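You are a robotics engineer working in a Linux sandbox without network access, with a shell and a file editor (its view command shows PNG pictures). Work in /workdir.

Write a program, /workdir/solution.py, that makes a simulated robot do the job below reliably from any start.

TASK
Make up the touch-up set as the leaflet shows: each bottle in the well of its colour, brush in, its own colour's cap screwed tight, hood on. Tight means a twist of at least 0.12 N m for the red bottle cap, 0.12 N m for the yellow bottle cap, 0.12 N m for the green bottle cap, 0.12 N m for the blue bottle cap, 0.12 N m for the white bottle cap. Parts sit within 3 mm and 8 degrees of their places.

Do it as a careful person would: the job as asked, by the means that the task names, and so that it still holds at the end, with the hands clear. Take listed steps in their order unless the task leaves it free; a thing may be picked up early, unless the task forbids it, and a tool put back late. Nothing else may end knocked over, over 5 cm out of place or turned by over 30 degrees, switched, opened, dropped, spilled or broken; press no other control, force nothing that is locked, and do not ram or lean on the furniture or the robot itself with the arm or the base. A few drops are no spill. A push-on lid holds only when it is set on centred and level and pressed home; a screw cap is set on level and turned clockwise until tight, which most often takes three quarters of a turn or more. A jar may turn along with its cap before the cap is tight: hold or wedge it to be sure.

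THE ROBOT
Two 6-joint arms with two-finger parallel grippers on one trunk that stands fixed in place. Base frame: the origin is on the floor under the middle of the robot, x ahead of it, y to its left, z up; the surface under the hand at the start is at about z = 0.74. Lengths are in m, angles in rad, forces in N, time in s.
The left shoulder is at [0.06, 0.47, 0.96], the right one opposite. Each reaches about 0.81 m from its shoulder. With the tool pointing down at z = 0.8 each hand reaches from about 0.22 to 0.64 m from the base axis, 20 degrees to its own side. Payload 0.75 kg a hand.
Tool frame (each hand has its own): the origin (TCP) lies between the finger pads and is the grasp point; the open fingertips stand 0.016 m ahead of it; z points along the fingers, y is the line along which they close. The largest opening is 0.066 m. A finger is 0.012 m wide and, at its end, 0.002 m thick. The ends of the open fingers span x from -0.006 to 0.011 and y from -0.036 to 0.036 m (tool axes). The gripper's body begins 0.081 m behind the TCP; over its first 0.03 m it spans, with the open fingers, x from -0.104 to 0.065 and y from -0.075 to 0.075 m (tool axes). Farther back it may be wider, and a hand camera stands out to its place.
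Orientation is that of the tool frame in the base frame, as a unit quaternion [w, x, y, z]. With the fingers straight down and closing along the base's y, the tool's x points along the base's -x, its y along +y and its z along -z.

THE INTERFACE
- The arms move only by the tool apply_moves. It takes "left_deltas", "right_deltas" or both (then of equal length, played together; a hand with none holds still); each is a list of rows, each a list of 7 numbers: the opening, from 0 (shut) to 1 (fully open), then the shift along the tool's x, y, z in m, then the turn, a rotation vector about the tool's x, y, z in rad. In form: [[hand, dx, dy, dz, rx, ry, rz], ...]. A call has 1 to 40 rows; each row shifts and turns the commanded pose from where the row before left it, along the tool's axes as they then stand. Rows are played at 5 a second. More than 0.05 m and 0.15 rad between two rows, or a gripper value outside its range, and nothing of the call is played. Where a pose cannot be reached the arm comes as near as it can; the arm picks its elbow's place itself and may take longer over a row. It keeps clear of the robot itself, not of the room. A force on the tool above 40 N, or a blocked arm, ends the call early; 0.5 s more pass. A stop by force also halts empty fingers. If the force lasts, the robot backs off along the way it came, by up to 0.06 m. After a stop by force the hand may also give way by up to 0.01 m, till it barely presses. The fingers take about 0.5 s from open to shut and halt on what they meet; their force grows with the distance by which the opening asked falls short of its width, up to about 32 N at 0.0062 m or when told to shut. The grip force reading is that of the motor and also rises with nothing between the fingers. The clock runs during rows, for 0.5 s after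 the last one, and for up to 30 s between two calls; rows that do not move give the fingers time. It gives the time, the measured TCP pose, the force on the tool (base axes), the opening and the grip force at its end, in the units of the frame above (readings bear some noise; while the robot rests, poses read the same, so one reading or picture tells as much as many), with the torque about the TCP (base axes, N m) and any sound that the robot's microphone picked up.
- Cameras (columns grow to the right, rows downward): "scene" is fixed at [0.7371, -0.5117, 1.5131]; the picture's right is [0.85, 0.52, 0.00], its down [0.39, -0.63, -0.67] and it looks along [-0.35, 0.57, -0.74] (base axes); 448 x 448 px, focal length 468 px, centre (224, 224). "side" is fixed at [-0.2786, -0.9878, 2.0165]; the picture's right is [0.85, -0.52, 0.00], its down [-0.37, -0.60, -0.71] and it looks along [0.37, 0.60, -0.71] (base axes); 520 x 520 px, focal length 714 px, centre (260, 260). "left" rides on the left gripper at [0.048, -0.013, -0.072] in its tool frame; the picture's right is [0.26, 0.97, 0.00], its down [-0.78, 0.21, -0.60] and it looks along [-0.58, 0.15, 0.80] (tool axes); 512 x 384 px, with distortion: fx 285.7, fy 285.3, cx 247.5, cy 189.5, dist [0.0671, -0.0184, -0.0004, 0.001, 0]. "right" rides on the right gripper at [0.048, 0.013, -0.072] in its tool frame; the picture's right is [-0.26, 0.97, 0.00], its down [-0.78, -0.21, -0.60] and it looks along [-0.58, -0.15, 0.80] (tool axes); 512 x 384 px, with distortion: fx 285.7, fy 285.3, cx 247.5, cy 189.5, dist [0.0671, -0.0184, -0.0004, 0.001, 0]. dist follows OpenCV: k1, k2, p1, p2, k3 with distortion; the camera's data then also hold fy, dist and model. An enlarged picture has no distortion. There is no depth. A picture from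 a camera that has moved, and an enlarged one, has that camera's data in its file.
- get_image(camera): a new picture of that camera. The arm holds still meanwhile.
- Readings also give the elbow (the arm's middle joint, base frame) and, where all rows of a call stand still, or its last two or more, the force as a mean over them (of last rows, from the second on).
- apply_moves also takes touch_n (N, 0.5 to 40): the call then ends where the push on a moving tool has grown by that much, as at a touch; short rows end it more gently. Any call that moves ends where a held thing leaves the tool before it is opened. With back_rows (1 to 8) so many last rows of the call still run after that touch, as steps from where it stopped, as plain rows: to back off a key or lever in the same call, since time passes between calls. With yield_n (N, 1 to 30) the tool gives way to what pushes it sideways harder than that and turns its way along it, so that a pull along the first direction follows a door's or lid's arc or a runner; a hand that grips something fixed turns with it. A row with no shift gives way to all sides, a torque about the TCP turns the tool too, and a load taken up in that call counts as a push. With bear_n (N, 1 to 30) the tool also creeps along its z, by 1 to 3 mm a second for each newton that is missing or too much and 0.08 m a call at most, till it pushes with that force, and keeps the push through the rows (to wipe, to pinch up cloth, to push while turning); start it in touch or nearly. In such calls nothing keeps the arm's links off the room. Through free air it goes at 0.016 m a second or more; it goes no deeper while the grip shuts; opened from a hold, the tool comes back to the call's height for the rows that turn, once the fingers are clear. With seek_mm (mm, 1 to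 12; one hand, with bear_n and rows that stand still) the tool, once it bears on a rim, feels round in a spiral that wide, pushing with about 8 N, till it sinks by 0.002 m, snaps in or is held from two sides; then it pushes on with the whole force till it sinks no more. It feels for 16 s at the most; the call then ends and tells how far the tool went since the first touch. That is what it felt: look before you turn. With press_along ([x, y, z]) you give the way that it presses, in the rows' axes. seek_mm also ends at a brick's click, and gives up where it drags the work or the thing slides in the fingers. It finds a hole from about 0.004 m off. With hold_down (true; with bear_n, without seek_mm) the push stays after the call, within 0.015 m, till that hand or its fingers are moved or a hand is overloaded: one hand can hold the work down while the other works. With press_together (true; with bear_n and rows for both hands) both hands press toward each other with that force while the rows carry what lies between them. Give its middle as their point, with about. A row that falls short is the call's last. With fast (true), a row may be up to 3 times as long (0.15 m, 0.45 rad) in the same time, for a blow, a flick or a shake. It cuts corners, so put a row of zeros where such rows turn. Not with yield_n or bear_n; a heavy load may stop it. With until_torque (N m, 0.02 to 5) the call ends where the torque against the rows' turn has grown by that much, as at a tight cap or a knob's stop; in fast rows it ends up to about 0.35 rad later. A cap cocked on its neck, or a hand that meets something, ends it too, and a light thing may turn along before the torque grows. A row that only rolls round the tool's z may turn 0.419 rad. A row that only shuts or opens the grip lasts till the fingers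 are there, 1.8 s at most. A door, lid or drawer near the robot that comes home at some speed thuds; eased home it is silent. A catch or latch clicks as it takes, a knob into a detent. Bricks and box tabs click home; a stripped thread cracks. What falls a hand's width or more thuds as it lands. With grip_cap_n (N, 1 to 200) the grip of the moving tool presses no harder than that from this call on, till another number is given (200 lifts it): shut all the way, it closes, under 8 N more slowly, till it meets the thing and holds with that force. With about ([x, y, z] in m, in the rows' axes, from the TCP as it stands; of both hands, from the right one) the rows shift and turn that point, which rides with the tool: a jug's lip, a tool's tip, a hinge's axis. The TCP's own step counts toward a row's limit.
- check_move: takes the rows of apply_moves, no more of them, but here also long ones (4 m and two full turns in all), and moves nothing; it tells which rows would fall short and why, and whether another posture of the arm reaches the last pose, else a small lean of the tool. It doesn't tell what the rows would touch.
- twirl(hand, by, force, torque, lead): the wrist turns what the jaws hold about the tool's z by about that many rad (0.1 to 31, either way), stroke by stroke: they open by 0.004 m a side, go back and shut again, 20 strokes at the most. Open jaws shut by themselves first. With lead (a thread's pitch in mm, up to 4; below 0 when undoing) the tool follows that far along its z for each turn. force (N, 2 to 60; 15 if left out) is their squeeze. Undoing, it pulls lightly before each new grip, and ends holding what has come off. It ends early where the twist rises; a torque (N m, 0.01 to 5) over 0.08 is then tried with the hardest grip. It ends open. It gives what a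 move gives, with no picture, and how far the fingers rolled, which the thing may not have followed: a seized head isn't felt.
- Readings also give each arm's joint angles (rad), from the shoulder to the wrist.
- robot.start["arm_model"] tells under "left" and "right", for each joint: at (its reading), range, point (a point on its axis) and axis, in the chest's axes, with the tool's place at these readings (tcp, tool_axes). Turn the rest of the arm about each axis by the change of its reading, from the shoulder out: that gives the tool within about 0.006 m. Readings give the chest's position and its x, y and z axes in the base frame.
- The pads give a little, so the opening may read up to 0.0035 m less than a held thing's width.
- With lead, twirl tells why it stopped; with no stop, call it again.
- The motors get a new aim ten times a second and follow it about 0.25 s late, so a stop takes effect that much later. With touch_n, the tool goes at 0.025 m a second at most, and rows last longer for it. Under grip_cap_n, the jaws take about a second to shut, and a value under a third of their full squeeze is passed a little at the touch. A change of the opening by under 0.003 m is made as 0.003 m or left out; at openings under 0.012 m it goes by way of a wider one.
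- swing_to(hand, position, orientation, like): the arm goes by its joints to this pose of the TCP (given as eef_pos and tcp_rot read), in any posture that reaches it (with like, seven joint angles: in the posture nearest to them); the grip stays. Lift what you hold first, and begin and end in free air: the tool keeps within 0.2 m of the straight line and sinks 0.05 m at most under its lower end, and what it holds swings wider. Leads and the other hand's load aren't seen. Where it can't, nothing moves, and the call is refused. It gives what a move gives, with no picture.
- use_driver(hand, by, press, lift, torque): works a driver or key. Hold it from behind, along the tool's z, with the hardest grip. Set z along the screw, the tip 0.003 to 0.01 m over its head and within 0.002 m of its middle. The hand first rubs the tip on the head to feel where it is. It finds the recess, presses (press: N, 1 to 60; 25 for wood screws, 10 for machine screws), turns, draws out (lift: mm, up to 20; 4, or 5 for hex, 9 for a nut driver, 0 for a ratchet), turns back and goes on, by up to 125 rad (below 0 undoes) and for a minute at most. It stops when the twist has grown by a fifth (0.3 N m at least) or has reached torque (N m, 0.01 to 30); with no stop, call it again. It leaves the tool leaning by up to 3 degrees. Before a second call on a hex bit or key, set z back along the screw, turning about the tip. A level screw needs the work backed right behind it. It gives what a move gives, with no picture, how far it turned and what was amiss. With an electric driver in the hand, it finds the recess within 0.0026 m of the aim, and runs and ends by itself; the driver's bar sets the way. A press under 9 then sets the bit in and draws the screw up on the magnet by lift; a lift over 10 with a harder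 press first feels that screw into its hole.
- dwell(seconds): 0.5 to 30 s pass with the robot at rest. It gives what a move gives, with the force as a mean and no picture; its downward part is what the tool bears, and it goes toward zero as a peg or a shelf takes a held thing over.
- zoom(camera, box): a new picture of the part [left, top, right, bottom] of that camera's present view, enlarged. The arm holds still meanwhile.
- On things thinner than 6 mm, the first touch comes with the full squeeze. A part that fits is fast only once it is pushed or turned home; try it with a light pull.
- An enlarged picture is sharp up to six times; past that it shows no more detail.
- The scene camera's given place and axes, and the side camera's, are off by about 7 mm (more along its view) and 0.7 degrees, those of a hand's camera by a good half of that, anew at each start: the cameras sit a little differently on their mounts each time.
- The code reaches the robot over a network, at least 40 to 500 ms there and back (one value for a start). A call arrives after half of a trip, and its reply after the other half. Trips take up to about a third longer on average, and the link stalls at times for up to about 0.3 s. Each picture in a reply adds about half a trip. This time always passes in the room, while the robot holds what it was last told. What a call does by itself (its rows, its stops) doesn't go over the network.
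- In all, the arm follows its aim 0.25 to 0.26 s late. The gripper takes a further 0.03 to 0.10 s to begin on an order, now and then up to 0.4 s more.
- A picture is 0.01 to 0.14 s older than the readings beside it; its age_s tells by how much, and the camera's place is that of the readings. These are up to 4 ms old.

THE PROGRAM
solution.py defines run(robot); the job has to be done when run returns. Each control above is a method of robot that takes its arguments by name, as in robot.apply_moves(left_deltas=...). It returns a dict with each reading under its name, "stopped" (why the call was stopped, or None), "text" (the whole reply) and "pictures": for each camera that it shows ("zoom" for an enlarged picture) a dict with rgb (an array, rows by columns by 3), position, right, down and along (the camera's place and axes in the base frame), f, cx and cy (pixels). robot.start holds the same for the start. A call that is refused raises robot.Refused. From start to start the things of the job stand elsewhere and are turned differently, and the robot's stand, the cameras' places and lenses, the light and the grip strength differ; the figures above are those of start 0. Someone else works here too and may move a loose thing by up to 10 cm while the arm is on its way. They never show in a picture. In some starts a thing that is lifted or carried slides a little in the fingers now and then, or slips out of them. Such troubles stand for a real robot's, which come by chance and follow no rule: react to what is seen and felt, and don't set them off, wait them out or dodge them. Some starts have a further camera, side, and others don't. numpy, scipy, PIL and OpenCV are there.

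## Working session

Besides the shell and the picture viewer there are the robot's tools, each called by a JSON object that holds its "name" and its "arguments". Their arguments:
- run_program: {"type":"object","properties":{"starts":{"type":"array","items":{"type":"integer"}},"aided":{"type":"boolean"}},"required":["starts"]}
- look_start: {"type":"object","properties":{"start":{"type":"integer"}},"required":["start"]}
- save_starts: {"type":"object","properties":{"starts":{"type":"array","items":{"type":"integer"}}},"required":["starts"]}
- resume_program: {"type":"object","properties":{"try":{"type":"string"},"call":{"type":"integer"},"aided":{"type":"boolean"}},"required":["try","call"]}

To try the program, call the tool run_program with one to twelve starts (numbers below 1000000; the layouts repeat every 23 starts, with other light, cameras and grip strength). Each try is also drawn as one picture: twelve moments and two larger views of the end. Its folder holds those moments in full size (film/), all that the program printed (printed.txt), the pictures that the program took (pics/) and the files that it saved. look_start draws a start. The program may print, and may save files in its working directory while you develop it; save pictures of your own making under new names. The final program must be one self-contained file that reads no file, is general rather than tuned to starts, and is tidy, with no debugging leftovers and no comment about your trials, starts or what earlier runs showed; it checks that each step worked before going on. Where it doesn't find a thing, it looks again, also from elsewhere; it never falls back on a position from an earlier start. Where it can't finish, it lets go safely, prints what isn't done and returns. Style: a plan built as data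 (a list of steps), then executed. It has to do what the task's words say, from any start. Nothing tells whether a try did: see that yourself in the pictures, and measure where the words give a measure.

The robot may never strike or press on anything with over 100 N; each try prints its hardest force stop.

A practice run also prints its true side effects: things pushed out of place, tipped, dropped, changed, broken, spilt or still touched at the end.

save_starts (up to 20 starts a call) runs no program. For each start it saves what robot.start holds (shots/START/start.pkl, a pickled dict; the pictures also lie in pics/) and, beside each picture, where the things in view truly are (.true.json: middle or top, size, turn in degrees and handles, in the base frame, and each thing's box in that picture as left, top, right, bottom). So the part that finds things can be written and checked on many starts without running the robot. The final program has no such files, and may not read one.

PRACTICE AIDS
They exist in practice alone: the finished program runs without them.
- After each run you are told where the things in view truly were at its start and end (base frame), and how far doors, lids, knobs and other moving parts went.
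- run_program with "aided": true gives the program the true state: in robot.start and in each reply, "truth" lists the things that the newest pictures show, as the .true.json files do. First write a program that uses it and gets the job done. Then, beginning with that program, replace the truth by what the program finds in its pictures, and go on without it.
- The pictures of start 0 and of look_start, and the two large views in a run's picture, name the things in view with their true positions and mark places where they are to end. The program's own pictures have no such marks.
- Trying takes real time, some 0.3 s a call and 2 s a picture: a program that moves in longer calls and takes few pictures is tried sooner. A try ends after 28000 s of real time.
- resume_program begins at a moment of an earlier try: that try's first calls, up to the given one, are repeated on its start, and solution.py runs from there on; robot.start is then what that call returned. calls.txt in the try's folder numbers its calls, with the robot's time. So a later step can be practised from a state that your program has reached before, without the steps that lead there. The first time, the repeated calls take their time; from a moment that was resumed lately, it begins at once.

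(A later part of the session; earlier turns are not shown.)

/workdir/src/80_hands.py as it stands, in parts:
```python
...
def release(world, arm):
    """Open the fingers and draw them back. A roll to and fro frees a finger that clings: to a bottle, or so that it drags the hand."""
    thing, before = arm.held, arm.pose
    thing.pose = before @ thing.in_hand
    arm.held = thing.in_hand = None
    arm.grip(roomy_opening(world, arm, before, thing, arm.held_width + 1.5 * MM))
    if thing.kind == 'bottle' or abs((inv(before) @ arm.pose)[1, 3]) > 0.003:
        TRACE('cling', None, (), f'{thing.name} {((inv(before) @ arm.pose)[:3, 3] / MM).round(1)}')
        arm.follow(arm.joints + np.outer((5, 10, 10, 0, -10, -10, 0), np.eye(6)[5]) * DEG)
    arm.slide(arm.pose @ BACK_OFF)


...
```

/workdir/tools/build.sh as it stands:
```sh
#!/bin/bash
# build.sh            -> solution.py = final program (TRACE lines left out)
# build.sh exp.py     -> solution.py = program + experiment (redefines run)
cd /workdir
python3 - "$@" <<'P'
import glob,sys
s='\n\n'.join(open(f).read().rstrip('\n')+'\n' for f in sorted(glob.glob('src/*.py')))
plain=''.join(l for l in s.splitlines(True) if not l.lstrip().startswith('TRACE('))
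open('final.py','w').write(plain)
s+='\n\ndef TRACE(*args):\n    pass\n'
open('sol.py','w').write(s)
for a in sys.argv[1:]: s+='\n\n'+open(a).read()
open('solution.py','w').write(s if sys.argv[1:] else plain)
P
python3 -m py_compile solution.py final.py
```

```bash
cd /workdir && sed -i "s/arm.follow(arm.joints + np.outer((5, 10, 10, 0, -10, -10, 0), np.eye(6)\[5\]) \* DEG)/arm.follow(np.clip(arm.joints + np.outer((5, 10, 10, 0, -10, -10, 0), np.eye(6)[5]) * DEG, -3, 3))/" src/80_hands.py && tools/build.sh && grep -n -A11 "^def release" solution.py && cmp solution.py final.py && cp solution.py /tmp/final_057.py && md5sum solution.py
```

```text
1813:def release(world, arm):
1814-    """Open the fingers and draw them back. A roll to and fro frees a finger that clings: to a bottle, or so that it drags the hand."""
1815-    thing, before = arm.held, arm.pose
1816-    thing.pose = before @ thing.in_hand
1817-    arm.held = thing.in_hand = None
1818-    arm.grip(roomy_opening(world, arm, before, thing, arm.held_width + 1.5 * MM))
1819-    if thing.kind == 'bottle' or abs((inv(before) @ arm.pose)[1, 3]) > 0.003:
1820-        arm.follow(np.clip(arm.joints + np.outer((5, 10, 10, 0, -10, -10, 0), np.eye(6)[5]) * DEG, -3, 3))
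1821-    arm.slide(arm.pose @ BACK_OFF)
1822-
1823-
1824-def put_down(world, arm, pose):
f7e537df70fc7ba7e1bd0a4bae29c3c4  solution.py
```

{"name": "run_program", "arguments": {"starts": [387,388,389,390,391,392,393,394,395,396]}}

```text
start 387: the program ran to its end; ended at 1398 s after 687 calls; force stops 0; side effects: none; picture: runs/057_start387/film.png
truly, at the start (base frame, m): red touch-up bottle middle [0.536, 0.231, 0.78], turned -73.0 degrees; brush insert middle [0.471, 0.251, 0.76], turned 162.0 degrees; yellow touch-up bottle middle [0.519, 0.442, 0.755], turned 89.0 degrees; brush insert middle [0.355, -0.013, 0.76], turned 89.0 degrees; green touch-up bottle middle [0.318, 0.192, 0.78], turned 13.0 degrees; brush insert middle [0.342, 0.137, 0.76], turned -107.0 degrees; blue touch-up bottle middle [0.393, 0.369, 0.78], turned 141.0 degrees; brush insert middle [0.369, -0.133, 0.76], turned 44.0 degrees; white touch-up bottle middle [0.447, 0.375, 0.78], turned -147.0 degrees; brush insert middle [0.431, -0.027, 0.76], turned -159.0 degrees; clear hood middle [0.555, 0.057, 0.801], turned 90.0 degrees; red bottle cap middle [0.559, -0.228, 0.765], turned -147.0 degrees; yellow bottle cap middle [0.551, -0.18, 0.765], turned 142.0 degrees; green bottle cap middle [0.324, -0.089, 0.765], turned 49.0 degrees; blue bottle cap middle [0.352, -0.313, 0.765], turned -108.0 degrees; white bottle cap middle [0.336, -0.255, 0.765], turned -141.0 degrees
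truly, at the end (base frame, m): red touch-up bottle middle [0.484, 0.131, 0.792], turned -88.0 degrees; brush insert middle [0.485, -0.02, 0.806], turned 90.0 degrees; yellow touch-up bottle middle [0.484, 0.08, 0.792], turned -89.0 degrees; brush insert middle [0.484, -0.069, 0.806], turned 87.0 degrees; green touch-up bottle middle [0.484, 0.031, 0.792], turned -88.0 degrees; brush insert middle [0.485, 0.08, 0.806], turned 94.0 degrees; blue touch-up bottle middle [0.484, -0.019, 0.792], turned -89.0 degrees; white touch-up bottle middle [0.484, -0.07, 0.792], turned -88.0 degrees; brush insert middle [0.484, 0.131, 0.806], turned 38.0 degrees; clear hood middle [0.484, 0.031, 0.813], turned 90.0 degrees; red bottle cap middle [0.484, 0.131, 0.824], turned -166.0 degrees; yellow bottle cap middle [0.484, 0.08, 0.824], turned 48.0 degrees; green bottle cap middle [0.484, 0.031, 0.824], turned 8.0 degrees; blue bottle cap middle [0.484, -0.019, 0.824], turned -83.0 degrees; white bottle cap middle [0.484, -0.07, 0.824], turned 127.0 degrees
All done.

start 388: the program ran to its end; ended at 1399 s after 653 calls; force stops 0; side effects: none; picture: runs/057_start388/film.png
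truly, at the start (base frame, m): red touch-up bottle middle [0.566, 0.341, 0.78], turned 147.0 degrees; brush insert middle [0.318, 0.265, 0.76], turned -21.0 degrees; yellow touch-up bottle middle [0.563, 0.207, 0.78], turned 63.0 degrees; brush insert middle [0.311, 0.352, 0.76], turned -32.0 degrees; green touch-up bottle middle [0.362, 0.241, 0.78], turned 57.0 degrees; brush insert middle [0.453, -0.154, 0.76], turned -113.0 degrees; blue touch-up bottle middle [0.363, 0.353, 0.78], turned -15.0 degrees; brush insert middle [0.461, -0.253, 0.76], turned 89.0 degrees; white touch-up bottle middle [0.451, 0.228, 0.78], turned -10.0 degrees; brush insert middle [0.512, 0.237, 0.76], turned 39.0 degrees; clear hood middle [0.57, 0.03, 0.801], turned -90.0 degrees; red bottle cap middle [0.305, -0.202, 0.765], turned -116.0 degrees; yellow bottle cap middle [0.334, -0.258, 0.765], turned -124.0 degrees; green bottle cap middle [0.429, -0.075, 0.765], turned -15.0 degrees; blue bottle cap middle [0.327, -0.002, 0.765], turned -56.0 degrees; white bottle cap middle [0.525, -0.2, 0.765], turned -145.0 degrees
truly, at the end (base frame, m): red touch-up bottle middle [0.485, 0.129, 0.792], turned -89.0 degrees; brush insert middle [0.485, -0.021, 0.806], turned 40.0 degrees; yellow touch-up bottle middle [0.485, 0.079, 0.792], turned -90.0 degrees; brush insert middle [0.485, 0.028, 0.806], turned -9.0 degrees; green touch-up bottle middle [0.485, 0.029, 0.792], turned -89.0 degrees; brush insert middle [0.484, 0.079, 0.806], turned 114.0 degrees; blue touch-up bottle middle [0.484, -0.021, 0.792], turned -89.0 degrees; brush insert middle [0.484, -0.072, 0.806], turned 59.0 degrees; white touch-up bottle middle [0.484, -0.071, 0.792], turned -89.0 degrees; brush insert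 middle [0.485, 0.129, 0.806], turned 73.0 degrees; clear hood middle [0.486, 0.028, 0.813], turned -90.0 degrees; red bottle cap middle [0.485, 0.129, 0.824], turned 151.0 degrees; yellow bottle cap middle [0.485, 0.079, 0.824], turned 29.0 degrees; green bottle cap middle [0.485, 0.029, 0.824], turned -2.0 degrees; blue bottle cap middle [0.484, -0.021, 0.824], turned -124.0 degrees; white bottle cap middle [0.484, -0.071, 0.824], turned 166.0 degrees
All done.

start 389: the program ran to its end; ended at 1418 s after 715 calls; force stops 0; side effects: none; picture: runs/057_start389/film.png
truly, at the start (base frame, m): red touch-up bottle middle [0.523, 0.273, 0.78], turned 120.0 degrees; brush insert middle [0.327, -0.084, 0.76], turned -63.0 degrees; yellow touch-up bottle middle [0.528, 0.38, 0.78], turned 166.0 degrees; brush insert middle [0.345, 0.219, 0.76], turned 110.0 degrees; green touch-up bottle middle [0.323, 0.365, 0.78], turned 171.0 degrees; brush insert middle [0.38, 0.195, 0.76], turned 110.0 degrees; blue touch-up bottle middle [0.289, -0.016, 0.78], turned -74.0 degrees; brush insert middle [0.43, -0.09, 0.762], turned -83.0 degrees; white touch-up bottle middle [0.303, 0.117, 0.78], turned -37.0 degrees; brush insert middle [0.432, 0.127, 0.76], turned -170.0 degrees; clear hood middle [0.57, 0.03, 0.801], turned -90.0 degrees; red bottle cap middle [0.429, -0.229, 0.765], turned -170.0 degrees; yellow bottle cap middle [0.558, -0.206, 0.765], turned 23.0 degrees; green bottle cap middle [0.508, -0.283, 0.765], turned 85.0 degrees; blue bottle cap middle [0.39, -0.153, 0.765], turned 84.0 degrees; white bottle cap middle [0.465, -0.362, 0.753], turned -169.0 degrees
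truly, at the end (base frame, m): red touch-up bottle middle [0.484, 0.129, 0.792], turned -91.0 degrees; brush insert middle [0.483, 0.08, 0.806], turned 56.0 degrees; yellow touch-up bottle middle [0.484, 0.08, 0.792], turned -88.0 degrees; brush insert middle [0.484, -0.021, 0.806], turned 106.0 degrees; green touch-up bottle middle [0.484, 0.03, 0.792], turned -91.0 degrees; brush insert middle [0.484, 0.03, 0.806], turned 16.0 degrees; blue touch-up bottle middle [0.484, -0.02, 0.792], turned -89.0 degrees; brush insert middle [0.484, 0.129, 0.806], turned 69.0 degrees; white touch-up bottle middle [0.484, -0.07, 0.792], turned -90.0 degrees; brush insert middle [0.484, -0.07, 0.806], turned 79.0 degrees; clear hood middle [0.484, 0.029, 0.813], turned -90.0 degrees; red bottle cap middle [0.484, 0.129, 0.824], turned 173.0 degrees; yellow bottle cap middle [0.484, 0.08, 0.824], turned -58.0 degrees; green bottle cap middle [0.484, 0.03, 0.824], turned -103.0 degrees; blue bottle cap middle [0.484, -0.02, 0.824], turned -1.0 degrees; white bottle cap middle [0.484, -0.07, 0.824], turned -138.0 degrees
All done.

start 390: the program ran to its end; ended at 1552 s after 776 calls; force stops 0; side effects: none; picture: runs/057_start390/film.png
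truly, at the start (base frame, m): red touch-up bottle middle [0.476, 0.426, 0.78], turned -67.0 degrees; brush insert middle [0.538, 0.401, 0.76], turned 76.0 degrees; yellow touch-up bottle middle [0.434, 0.36, 0.78], turned 18.0 degrees; brush insert middle [0.416, -0.096, 0.76], turned -105.0 degrees; green touch-up bottle middle [0.644, 0.374, 0.78], turned -112.0 degrees; brush insert middle [0.444, 0.125, 0.76], turned 123.0 degrees; blue touch-up bottle middle [0.433, 0.219, 0.78], turned 110.0 degrees; brush insert middle [0.388, -0.157, 0.755], turned -75.0 degrees; white touch-up bottle middle [0.655, 0.269, 0.78], turned -55.0 degrees; brush insert middle [0.48, -0.263, 0.76], turned 166.0 degrees; clear hood middle [0.67, 0.08, 0.801], turned -90.0 degrees; red bottle cap middle [0.398, 0.003, 0.765], turned -36.0 degrees; yellow bottle cap middle [0.6, -0.131, 0.765], turned -20.0 degrees; green bottle cap middle [0.396, -0.054, 0.765], turned -153.0 degrees; blue bottle cap middle [0.427, -0.151, 0.765], turned 87.0 degrees; white bottle cap middle [0.621, -0.274, 0.765], turned -145.0 degrees
truly, at the end (base frame, m): red touch-up bottle middle [0.584, 0.18, 0.792], turned -88.0 degrees; brush insert middle [0.584, 0.131, 0.806], turned 18.0 degrees; yellow touch-up bottle middle [0.583, 0.13, 0.792], turned -91.0 degrees; brush insert middle [0.582, -0.02, 0.806], turned 167.0 degrees; green touch-up bottle middle [0.583, 0.081, 0.792], turned -90.0 degrees; brush insert middle [0.584, 0.18, 0.806], turned 168.0 degrees; blue touch-up bottle middle [0.584, 0.03, 0.792], turned -89.0 degrees; brush insert middle [0.583, 0.031, 0.806], turned 114.0 degrees; white touch-up bottle middle [0.583, -0.02, 0.792], turned -89.0 degrees; brush insert middle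 [0.584, 0.08, 0.806], turned 136.0 degrees; clear hood middle [0.584, 0.081, 0.813], turned -90.0 degrees; red bottle cap middle [0.584, 0.18, 0.824], turned -63.0 degrees; yellow bottle cap middle [0.583, 0.13, 0.824], turned -42.0 degrees; green bottle cap middle [0.583, 0.081, 0.824], turned -121.0 degrees; blue bottle cap middle [0.584, 0.03, 0.824], turned 43.0 degrees; white bottle cap middle [0.583, -0.02, 0.824], turned -110.0 degrees
All done.

start 391: the program ran to its end; ended at 1735 s after 851 calls; force stops 0; side effects: none; picture: runs/057_start391/film.png
truly, at the start (base frame, m): red touch-up bottle middle [0.308, 0.19, 0.78], turned 20.0 degrees; brush insert middle [0.365, -0.026, 0.76], turned 1.0 degrees; yellow touch-up bottle middle [0.501, 0.388, 0.78], turned -88.0 degrees; brush insert middle [0.38, 0.222, 0.76], turned 52.0 degrees; green touch-up bottle middle [0.529, 0.274, 0.78], turned 52.0 degrees; brush insert middle [0.305, -0.103, 0.76], turned -63.0 degrees; blue touch-up bottle middle [0.41, 0.274, 0.78], turned -131.0 degrees; brush insert middle [0.352, -0.06, 0.76], turned -4.0 degrees; white touch-up bottle middle [0.405, 0.167, 0.78], turned 46.0 degrees; brush insert middle [0.514, -0.288, 0.76], turned -89.0 degrees; clear hood middle [0.57, 0.03, 0.801], turned -90.0 degrees; red bottle cap middle [0.492, -0.2, 0.765], turned -3.0 degrees; yellow bottle cap middle [0.33, 0.065, 0.765], turned -80.0 degrees; green bottle cap middle [0.385, -0.354, 0.753], turned -12.0 degrees; blue bottle cap middle [0.557, -0.258, 0.765], turned 135.0 degrees; white bottle cap middle [0.343, -0.275, 0.765], turned 76.0 degrees
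truly, at the end (base frame, m): red touch-up bottle middle [0.485, 0.131, 0.792], turned -89.0 degrees; brush insert middle [0.486, 0.131, 0.806], turned 58.0 degrees; yellow touch-up bottle middle [0.485, 0.081, 0.792], turned -90.0 degrees; brush insert middle [0.485, 0.079, 0.806], turned 63.0 degrees; green touch-up bottle middle [0.484, 0.031, 0.792], turned -90.0 degrees; brush insert middle [0.483, -0.069, 0.806], turned 90.0 degrees; blue touch-up bottle middle [0.484, -0.019, 0.792], turned -90.0 degrees; brush insert middle [0.484, -0.02, 0.806], turned -173.0 degrees; white touch-up bottle middle [0.484, -0.069, 0.792], turned -90.0 degrees; brush insert middle [0.484, 0.03, 0.806], turned 127.0 degrees; clear hood middle [0.485, 0.03, 0.813], turned -90.0 degrees; red bottle cap middle [0.485, 0.131, 0.824], turned -2.0 degrees; yellow bottle cap middle [0.485, 0.081, 0.824], turned -116.0 degrees; green bottle cap middle [0.484, 0.031, 0.824], turned 35.0 degrees; blue bottle cap middle [0.484, -0.019, 0.824], turned 95.0 degrees; white bottle cap middle [0.484, -0.069, 0.824], turned -25.0 degrees
All done.

start 392: the program ran to its end; ended at 1513 s after 771 calls; force stops 0; side effects: none; picture: runs/057_start392/film.png
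truly, at the start (base frame, m): red touch-up bottle middle [0.309, 0.334, 0.78], turned 153.0 degrees; brush insert middle [0.412, 0.357, 0.76], turned 59.0 degrees; yellow touch-up bottle middle [0.396, 0.234, 0.78], turned 54.0 degrees; brush insert middle [0.289, 0.072, 0.755], turned -103.0 degrees; green touch-up bottle middle [0.584, 0.346, 0.78], turned 100.0 degrees; brush insert middle [0.442, -0.092, 0.76], turned 125.0 degrees; blue touch-up bottle middle [0.512, 0.39, 0.78], turned 36.0 degrees; brush insert middle [0.523, -0.089, 0.76], turned 122.0 degrees; white touch-up bottle middle [0.286, 0.233, 0.78], turned 8.0 degrees; brush insert middle [0.343, 0.197, 0.76], turned 151.0 degrees; clear hood middle [0.57, 0.08, 0.801], turned -90.0 degrees; red bottle cap middle [0.541, -0.267, 0.765], turned -20.0 degrees; yellow bottle cap middle [0.533, -0.187, 0.765], turned 146.0 degrees; green bottle cap middle [0.542, -0.129, 0.765], turned -13.0 degrees; blue bottle cap middle [0.305, -0.083, 0.765], turned -3.0 degrees; white bottle cap middle [0.32, 0.006, 0.765], turned 89.0 degrees
truly, at the end (base frame, m): red touch-up bottle middle [0.484, 0.18, 0.792], turned -89.0 degrees; brush insert middle [0.483, 0.03, 0.806], turned 72.0 degrees; yellow touch-up bottle middle [0.483, 0.13, 0.792], turned -91.0 degrees; brush insert middle [0.485, 0.18, 0.806], turned 88.0 degrees; green touch-up bottle middle [0.483, 0.08, 0.792], turned -89.0 degrees; brush insert middle [0.484, -0.019, 0.806], turned 50.0 degrees; blue touch-up bottle middle [0.483, 0.03, 0.792], turned -91.0 degrees; brush insert middle [0.483, 0.129, 0.806], turned 49.0 degrees; white touch-up bottle middle [0.483, -0.02, 0.792], turned -90.0 degrees; brush insert middle [0.483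, 0.081, 0.806], turned 57.0 degrees; clear hood middle [0.484, 0.081, 0.813], turned -90.0 degrees; red bottle cap middle [0.484, 0.18, 0.824], turned -80.0 degrees; yellow bottle cap middle [0.483, 0.13, 0.824], turned 123.0 degrees; green bottle cap middle [0.483, 0.08, 0.824], turned -100.0 degrees; blue bottle cap middle [0.483, 0.03, 0.824], turned -63.0 degrees; white bottle cap middle [0.483, -0.02, 0.824], turned -3.0 degrees
a brush into the yellow bottle: the brush is not where it was
All done.

start 393: the program ran to its end; ended at 1387 s after 704 calls; force stops 0; side effects: none; picture: runs/057_start393/film.png
truly, at the start (base frame, m): red touch-up bottle middle [0.434, 0.253, 0.78], turned 26.0 degrees; brush insert middle [0.552, 0.481, 0.748], turned 168.0 degrees; yellow touch-up bottle middle [0.561, 0.335, 0.78], turned -118.0 degrees; brush insert middle [0.451, -0.127, 0.76], turned 164.0 degrees; green touch-up bottle middle [0.381, 0.086, 0.78], turned -115.0 degrees; brush insert middle [0.42, -0.141, 0.76], turned -2.0 degrees; blue touch-up bottle middle [0.591, 0.234, 0.78], turned 167.0 degrees; brush insert middle [0.359, 0.306, 0.76], turned 34.0 degrees; white touch-up bottle middle [0.642, 0.291, 0.78], turned -50.0 degrees; brush insert middle [0.367, 0.039, 0.76], turned -161.0 degrees; clear hood middle [0.619, 0.019, 0.801], turned 91.0 degrees; red bottle cap middle [0.51, -0.35, 0.753], turned -1.0 degrees; yellow bottle cap middle [0.356, -0.205, 0.765], turned -95.0 degrees; green bottle cap middle [0.365, -0.25, 0.765], turned 125.0 degrees; blue bottle cap middle [0.58, -0.288, 0.765], turned -22.0 degrees; white bottle cap middle [0.446, -0.25, 0.765], turned -41.0 degrees
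truly, at the end (base frame, m): red touch-up bottle middle [0.534, 0.13, 0.792], turned -88.0 degrees; brush insert middle [0.534, 0.03, 0.806], turned -156.0 degrees; yellow touch-up bottle middle [0.534, 0.08, 0.792], turned -89.0 degrees; brush insert middle [0.533, 0.13, 0.806], turned 80.0 degrees; green touch-up bottle middle [0.534, 0.03, 0.792], turned -89.0 degrees; brush insert middle [0.535, -0.021, 0.806], turned 90.0 degrees; blue touch-up bottle middle [0.534, -0.02, 0.792], turned -89.0 degrees; brush insert middle [0.533, 0.08, 0.806], turned 69.0 degrees; white touch-up bottle middle [0.534, -0.07, 0.792], turned -89.0 degrees; brush insert middle [0.535, -0.07, 0.806], turned 93.0 degrees; clear hood middle [0.534, 0.029, 0.813], turned 90.0 degrees; red bottle cap middle [0.534, 0.13, 0.824], turned -9.0 degrees; yellow bottle cap middle [0.534, 0.08, 0.824], turned 137.0 degrees; green bottle cap middle [0.534, 0.03, 0.824], turned -41.0 degrees; blue bottle cap middle [0.534, -0.02, 0.824], turned -121.0 degrees; white bottle cap middle [0.534, -0.07, 0.824], turned -132.0 degrees
All done.

start 394: the program ran to its end; ended at 1447 s after 716 calls; force stops 1, the hardest at 40 N; side effects: none; picture: runs/057_start394/film.png
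truly, at the start (base frame, m): red touch-up bottle middle [0.336, 0.391, 0.78], turned 9.0 degrees; brush insert middle [0.58, 0.388, 0.76], turned 38.0 degrees; yellow touch-up bottle middle [0.511, 0.391, 0.78], turned -14.0 degrees; brush insert middle [0.324, 0.047, 0.76], turned 86.0 degrees; green touch-up bottle middle [0.417, 0.455, 0.78], turned 168.0 degrees; brush insert middle [0.523, -0.157, 0.76], turned 40.0 degrees; blue touch-up bottle middle [0.33, 0.319, 0.78], turned 131.0 degrees; brush insert middle [0.33, -0.197, 0.76], turned -155.0 degrees; white touch-up bottle middle [0.494, 0.477, 0.78], turned -16.0 degrees; brush insert middle [0.53, 0.34, 0.76], turned -100.0 degrees; clear hood middle [0.57, 0.13, 0.801], turned -90.0 degrees; red bottle cap middle [0.418, -0.011, 0.765], turned 168.0 degrees; yellow bottle cap middle [0.554, -0.213, 0.765], turned 101.0 degrees; green bottle cap middle [0.287, -0.055, 0.765], turned 37.0 degrees; blue bottle cap middle [0.389, -0.218, 0.765], turned 110.0 degrees; white bottle cap middle [0.32, -0.145, 0.765], turned 152.0 degrees
truly, at the end (base frame, m): red touch-up bottle middle [0.486, 0.231, 0.792], turned -89.0 degrees; brush insert middle [0.486, 0.082, 0.806], turned 96.0 degrees; yellow touch-up bottle middle [0.486, 0.181, 0.792], turned -88.0 degrees; brush insert middle [0.486, 0.031, 0.806], turned 42.0 degrees; green touch-up bottle middle [0.486, 0.131, 0.792], turned -89.0 degrees; blue touch-up bottle middle [0.486, 0.081, 0.792], turned -89.0 degrees; brush insert middle [0.487, 0.231, 0.806], turned 53.0 degrees; white touch-up bottle middle [0.486, 0.031, 0.792], turned -90.0 degrees; brush insert middle [0.487, 0.181, 0.806], turned -132.0 degrees; clear hood middle [0.485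, 0.131, 0.813], turned -90.0 degrees; red bottle cap middle [0.486, 0.231, 0.824], turned 132.0 degrees; yellow bottle cap middle [0.486, 0.181, 0.824], turned 83.0 degrees; green bottle cap middle [0.486, 0.131, 0.824], turned -9.0 degrees; blue bottle cap middle [0.486, 0.081, 0.824], turned -105.0 degrees; white bottle cap middle [0.486, 0.031, 0.824], turned -114.0 degrees; touch-up work board middle [0.445, 0.13, 0.768], turned -90.0 degrees
a brush into the blue bottle: the left arm stopped on its way: stopped in row 25 (left hand): the force on the tool passed its limit at 40 N (the readings are from after the stop); the commanded pose is now the measured one
All done.

start 395: the program ran to its end; ended at 2342 s after 1012 calls; force stops 0; side effects: none; picture: runs/057_start395/film.png
truly, at the start (base frame, m): red touch-up bottle middle [0.353, 0.16, 0.78], turned 28.0 degrees; brush insert middle [0.328, -0.021, 0.76], turned -54.0 degrees; yellow touch-up bottle middle [0.541, 0.229, 0.78], turned -32.0 degrees; brush insert middle [0.345, 0.21, 0.76], turned 87.0 degrees; green touch-up bottle middle [0.462, 0.219, 0.78], turned -47.0 degrees; brush insert middle [0.432, 0.138, 0.762], turned -119.0 degrees; blue touch-up bottle middle [0.342, 0.376, 0.78], turned -22.0 degrees; brush insert middle [0.314, -0.214, 0.76], turned 59.0 degrees; white touch-up bottle middle [0.286, 0.134, 0.78], turned -123.0 degrees; brush insert middle [0.415, 0.192, 0.76], turned 40.0 degrees; clear hood middle [0.562, 0.063, 0.801], turned -94.0 degrees; red bottle cap middle [0.572, -0.258, 0.765], turned 140.0 degrees; yellow bottle cap middle [0.291, -0.131, 0.765], turned 35.0 degrees; green bottle cap middle [0.306, -0.264, 0.765], turned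 -67.0 degrees; blue bottle cap middle [0.526, -0.262, 0.765], turned -102.0 degrees; white bottle cap middle [0.419, -0.271, 0.765], turned 28.0 degrees
truly, at the end (base frame, m): red touch-up bottle middle [0.486, 0.129, 0.792], turned -88.0 degrees; brush insert middle [0.486, 0.079, 0.806], turned 44.0 degrees; yellow touch-up bottle middle [0.485, 0.079, 0.792], turned -89.0 degrees; brush insert middle [0.485, -0.021, 0.806], turned 74.0 degrees; green touch-up bottle middle [0.485, 0.029, 0.792], turned -89.0 degrees; brush insert middle [0.486, 0.128, 0.806], turned 82.0 degrees; blue touch-up bottle middle [0.485, -0.021, 0.792], turned -91.0 degrees; brush insert middle [0.486, 0.028, 0.806], turned 82.0 degrees; white touch-up bottle middle [0.485, -0.071, 0.792], turned -88.0 degrees; brush insert middle [0.486, -0.071, 0.806], turned 103.0 degrees; clear hood middle [0.486, 0.028, 0.813], turned -90.0 degrees; red bottle cap middle [0.486, 0.129, 0.824], turned 153.0 degrees; yellow bottle cap middle [0.485, 0.079, 0.824], turned -62.0 degrees; green bottle cap middle [0.485, 0.029, 0.824], turned 38.0 degrees; blue bottle cap middle [0.485, -0.021, 0.824], turned -141.0 degrees; white bottle cap middle [0.485, -0.071, 0.824], turned -24.0 degrees
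white bottle into its well: the white bottle is not where it was
white bottle into its well: the white bottle would not go in
white cap screwed tight: the white cap is not where it was
All done.

start 396: the program ran to its end; ended at 1602 s after 776 calls; force stops 0; side effects: none; picture: runs/057_start396/film.png
truly, at the start (base frame, m): red touch-up bottle middle [0.547, 0.44, 0.78], turned 33.0 degrees; brush insert middle [0.457, 0.095, 0.76], turned 119.0 degrees; yellow touch-up bottle middle [0.563, 0.313, 0.78], turned -3.0 degrees; brush insert middle [0.379, 0.031, 0.76], turned 149.0 degrees; green touch-up bottle middle [0.379, 0.485, 0.78], turned 119.0 degrees; brush insert middle [0.613, 0.383, 0.76], turned 43.0 degrees; blue touch-up bottle middle [0.351, 0.129, 0.78], turned -68.0 degrees; brush insert middle [0.371, 0.181, 0.76], turned 130.0 degrees; white touch-up bottle middle [0.391, 0.299, 0.78], turned 58.0 degrees; brush insert middle [0.614, -0.108, 0.76], turned 89.0 degrees; clear hood middle [0.62, 0.13, 0.801], turned -90.0 degrees; red bottle cap middle [0.457, -0.263, 0.753], turned -180.0 degrees; yellow bottle cap middle [0.36, -0.026, 0.765], turned 38.0 degrees; green bottle cap middle [0.453, -0.039, 0.765], turned 154.0 degrees; blue bottle cap middle [0.536, -0.258, 0.753], turned 0.0 degrees; white bottle cap middle [0.406, -0.155, 0.765], turned 30.0 degrees
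truly, at the end (base frame, m): red touch-up bottle middle [0.535, 0.23, 0.792], turned -90.0 degrees; brush insert middle [0.534, 0.23, 0.806], turned 56.0 degrees; yellow touch-up bottle middle [0.535, 0.181, 0.792], turned -90.0 degrees; brush insert middle [0.534, 0.18, 0.806], turned 74.0 degrees; green touch-up bottle middle [0.534, 0.131, 0.792], turned -91.0 degrees; brush insert middle [0.535, 0.131, 0.806], turned 81.0 degrees; blue touch-up bottle middle [0.534, 0.081, 0.792], turned -90.0 degrees; brush insert middle [0.535, 0.08, 0.806], turned 57.0 degrees; white touch-up bottle middle [0.534, 0.031, 0.792], turned -90.0 degrees; brush insert middle [0.534, 0.03, 0.806], turned 94.0 degrees; clear hood middle [0.535, 0.13, 0.813], turned -90.0 degrees; red bottle cap middle [0.535, 0.23, 0.824], turned 13.0 degrees; yellow bottle cap middle [0.535, 0.181, 0.824], turned 3.0 degrees; green bottle cap middle [0.534, 0.131, 0.824], turned 103.0 degrees; blue bottle cap middle [0.534, 0.081, 0.824], turned 37.0 degrees; white bottle cap middle [0.534, 0.031, 0.824], turned 127.0 degrees
green bottle into its well: the green bottle is not where it was
All done.
```

```bash
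cd /workdir; md5sum solution.py /tmp/final_057.py; ls -d runs/057*; ls runs/057_start394 runs/057_start394/film; grep -nE "truth|TRACE|open\(" solution.py | head
```

```text
f7e537df70fc7ba7e1bd0a4bae29c3c4  solution.py
f7e537df70fc7ba7e1bd0a4bae29c3c4  /tmp/final_057.py
runs/057_start387
runs/057_start388
runs/057_start389
runs/057_start390
runs/057_start391
runs/057_start392
runs/057_start393
runs/057_start394
runs/057_start395
runs/057_start396
runs/057_start394:
calls.txt
film
film.png
pics
printed.txt
solution.py

runs/057_start394/film:
00_0s.png
01_33s.png
02_71s.png
03_134s.png
04_193s.png
05_289s.png
06_442s.png
07_678s.png
08_892s.png
09_1105s.png
10_1299s.png
11_1447s.png
```

View /workdir/runs/057_start394/film.png

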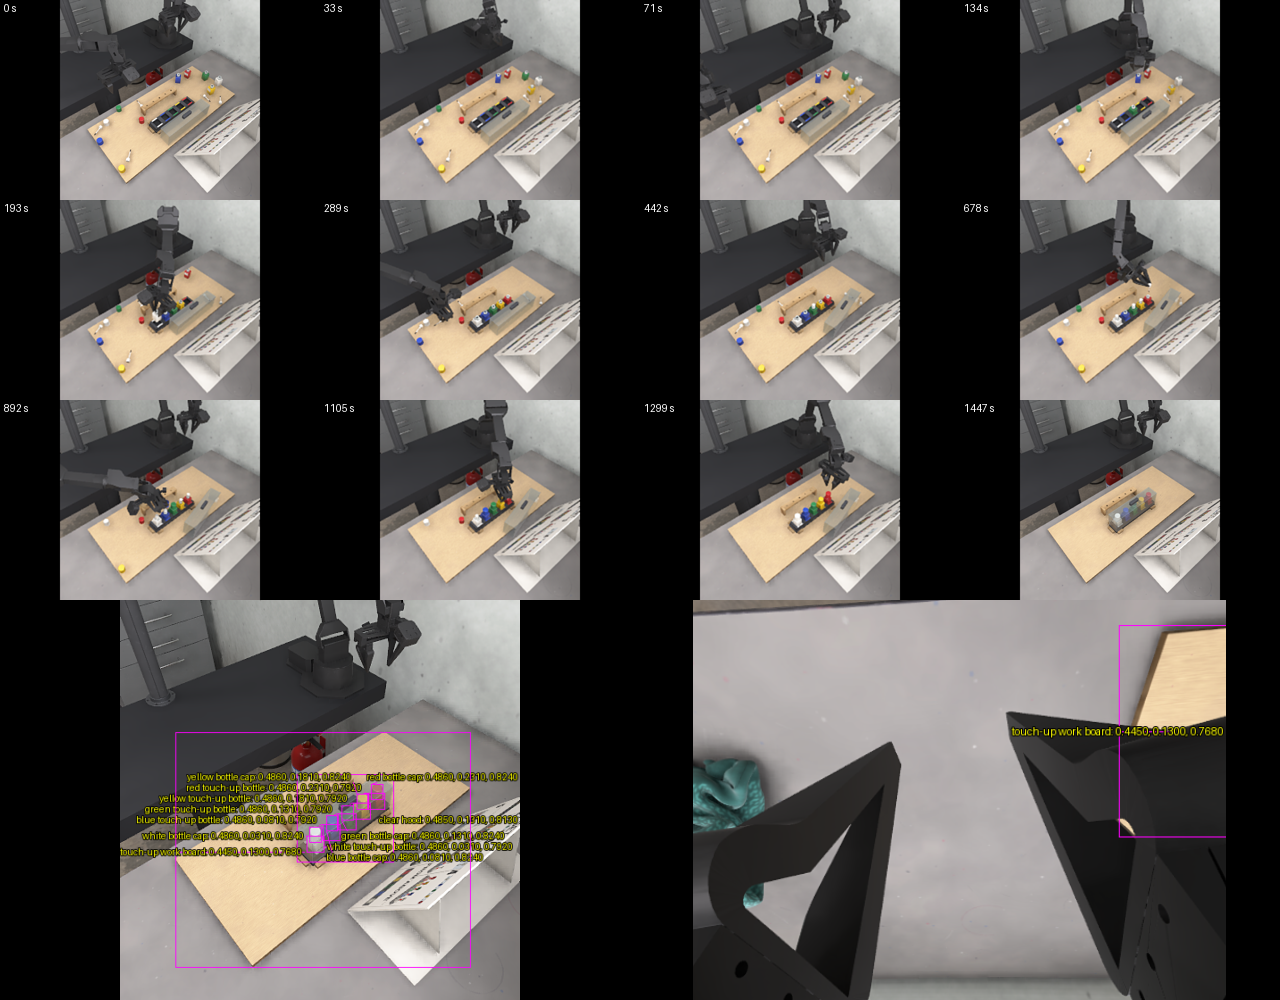

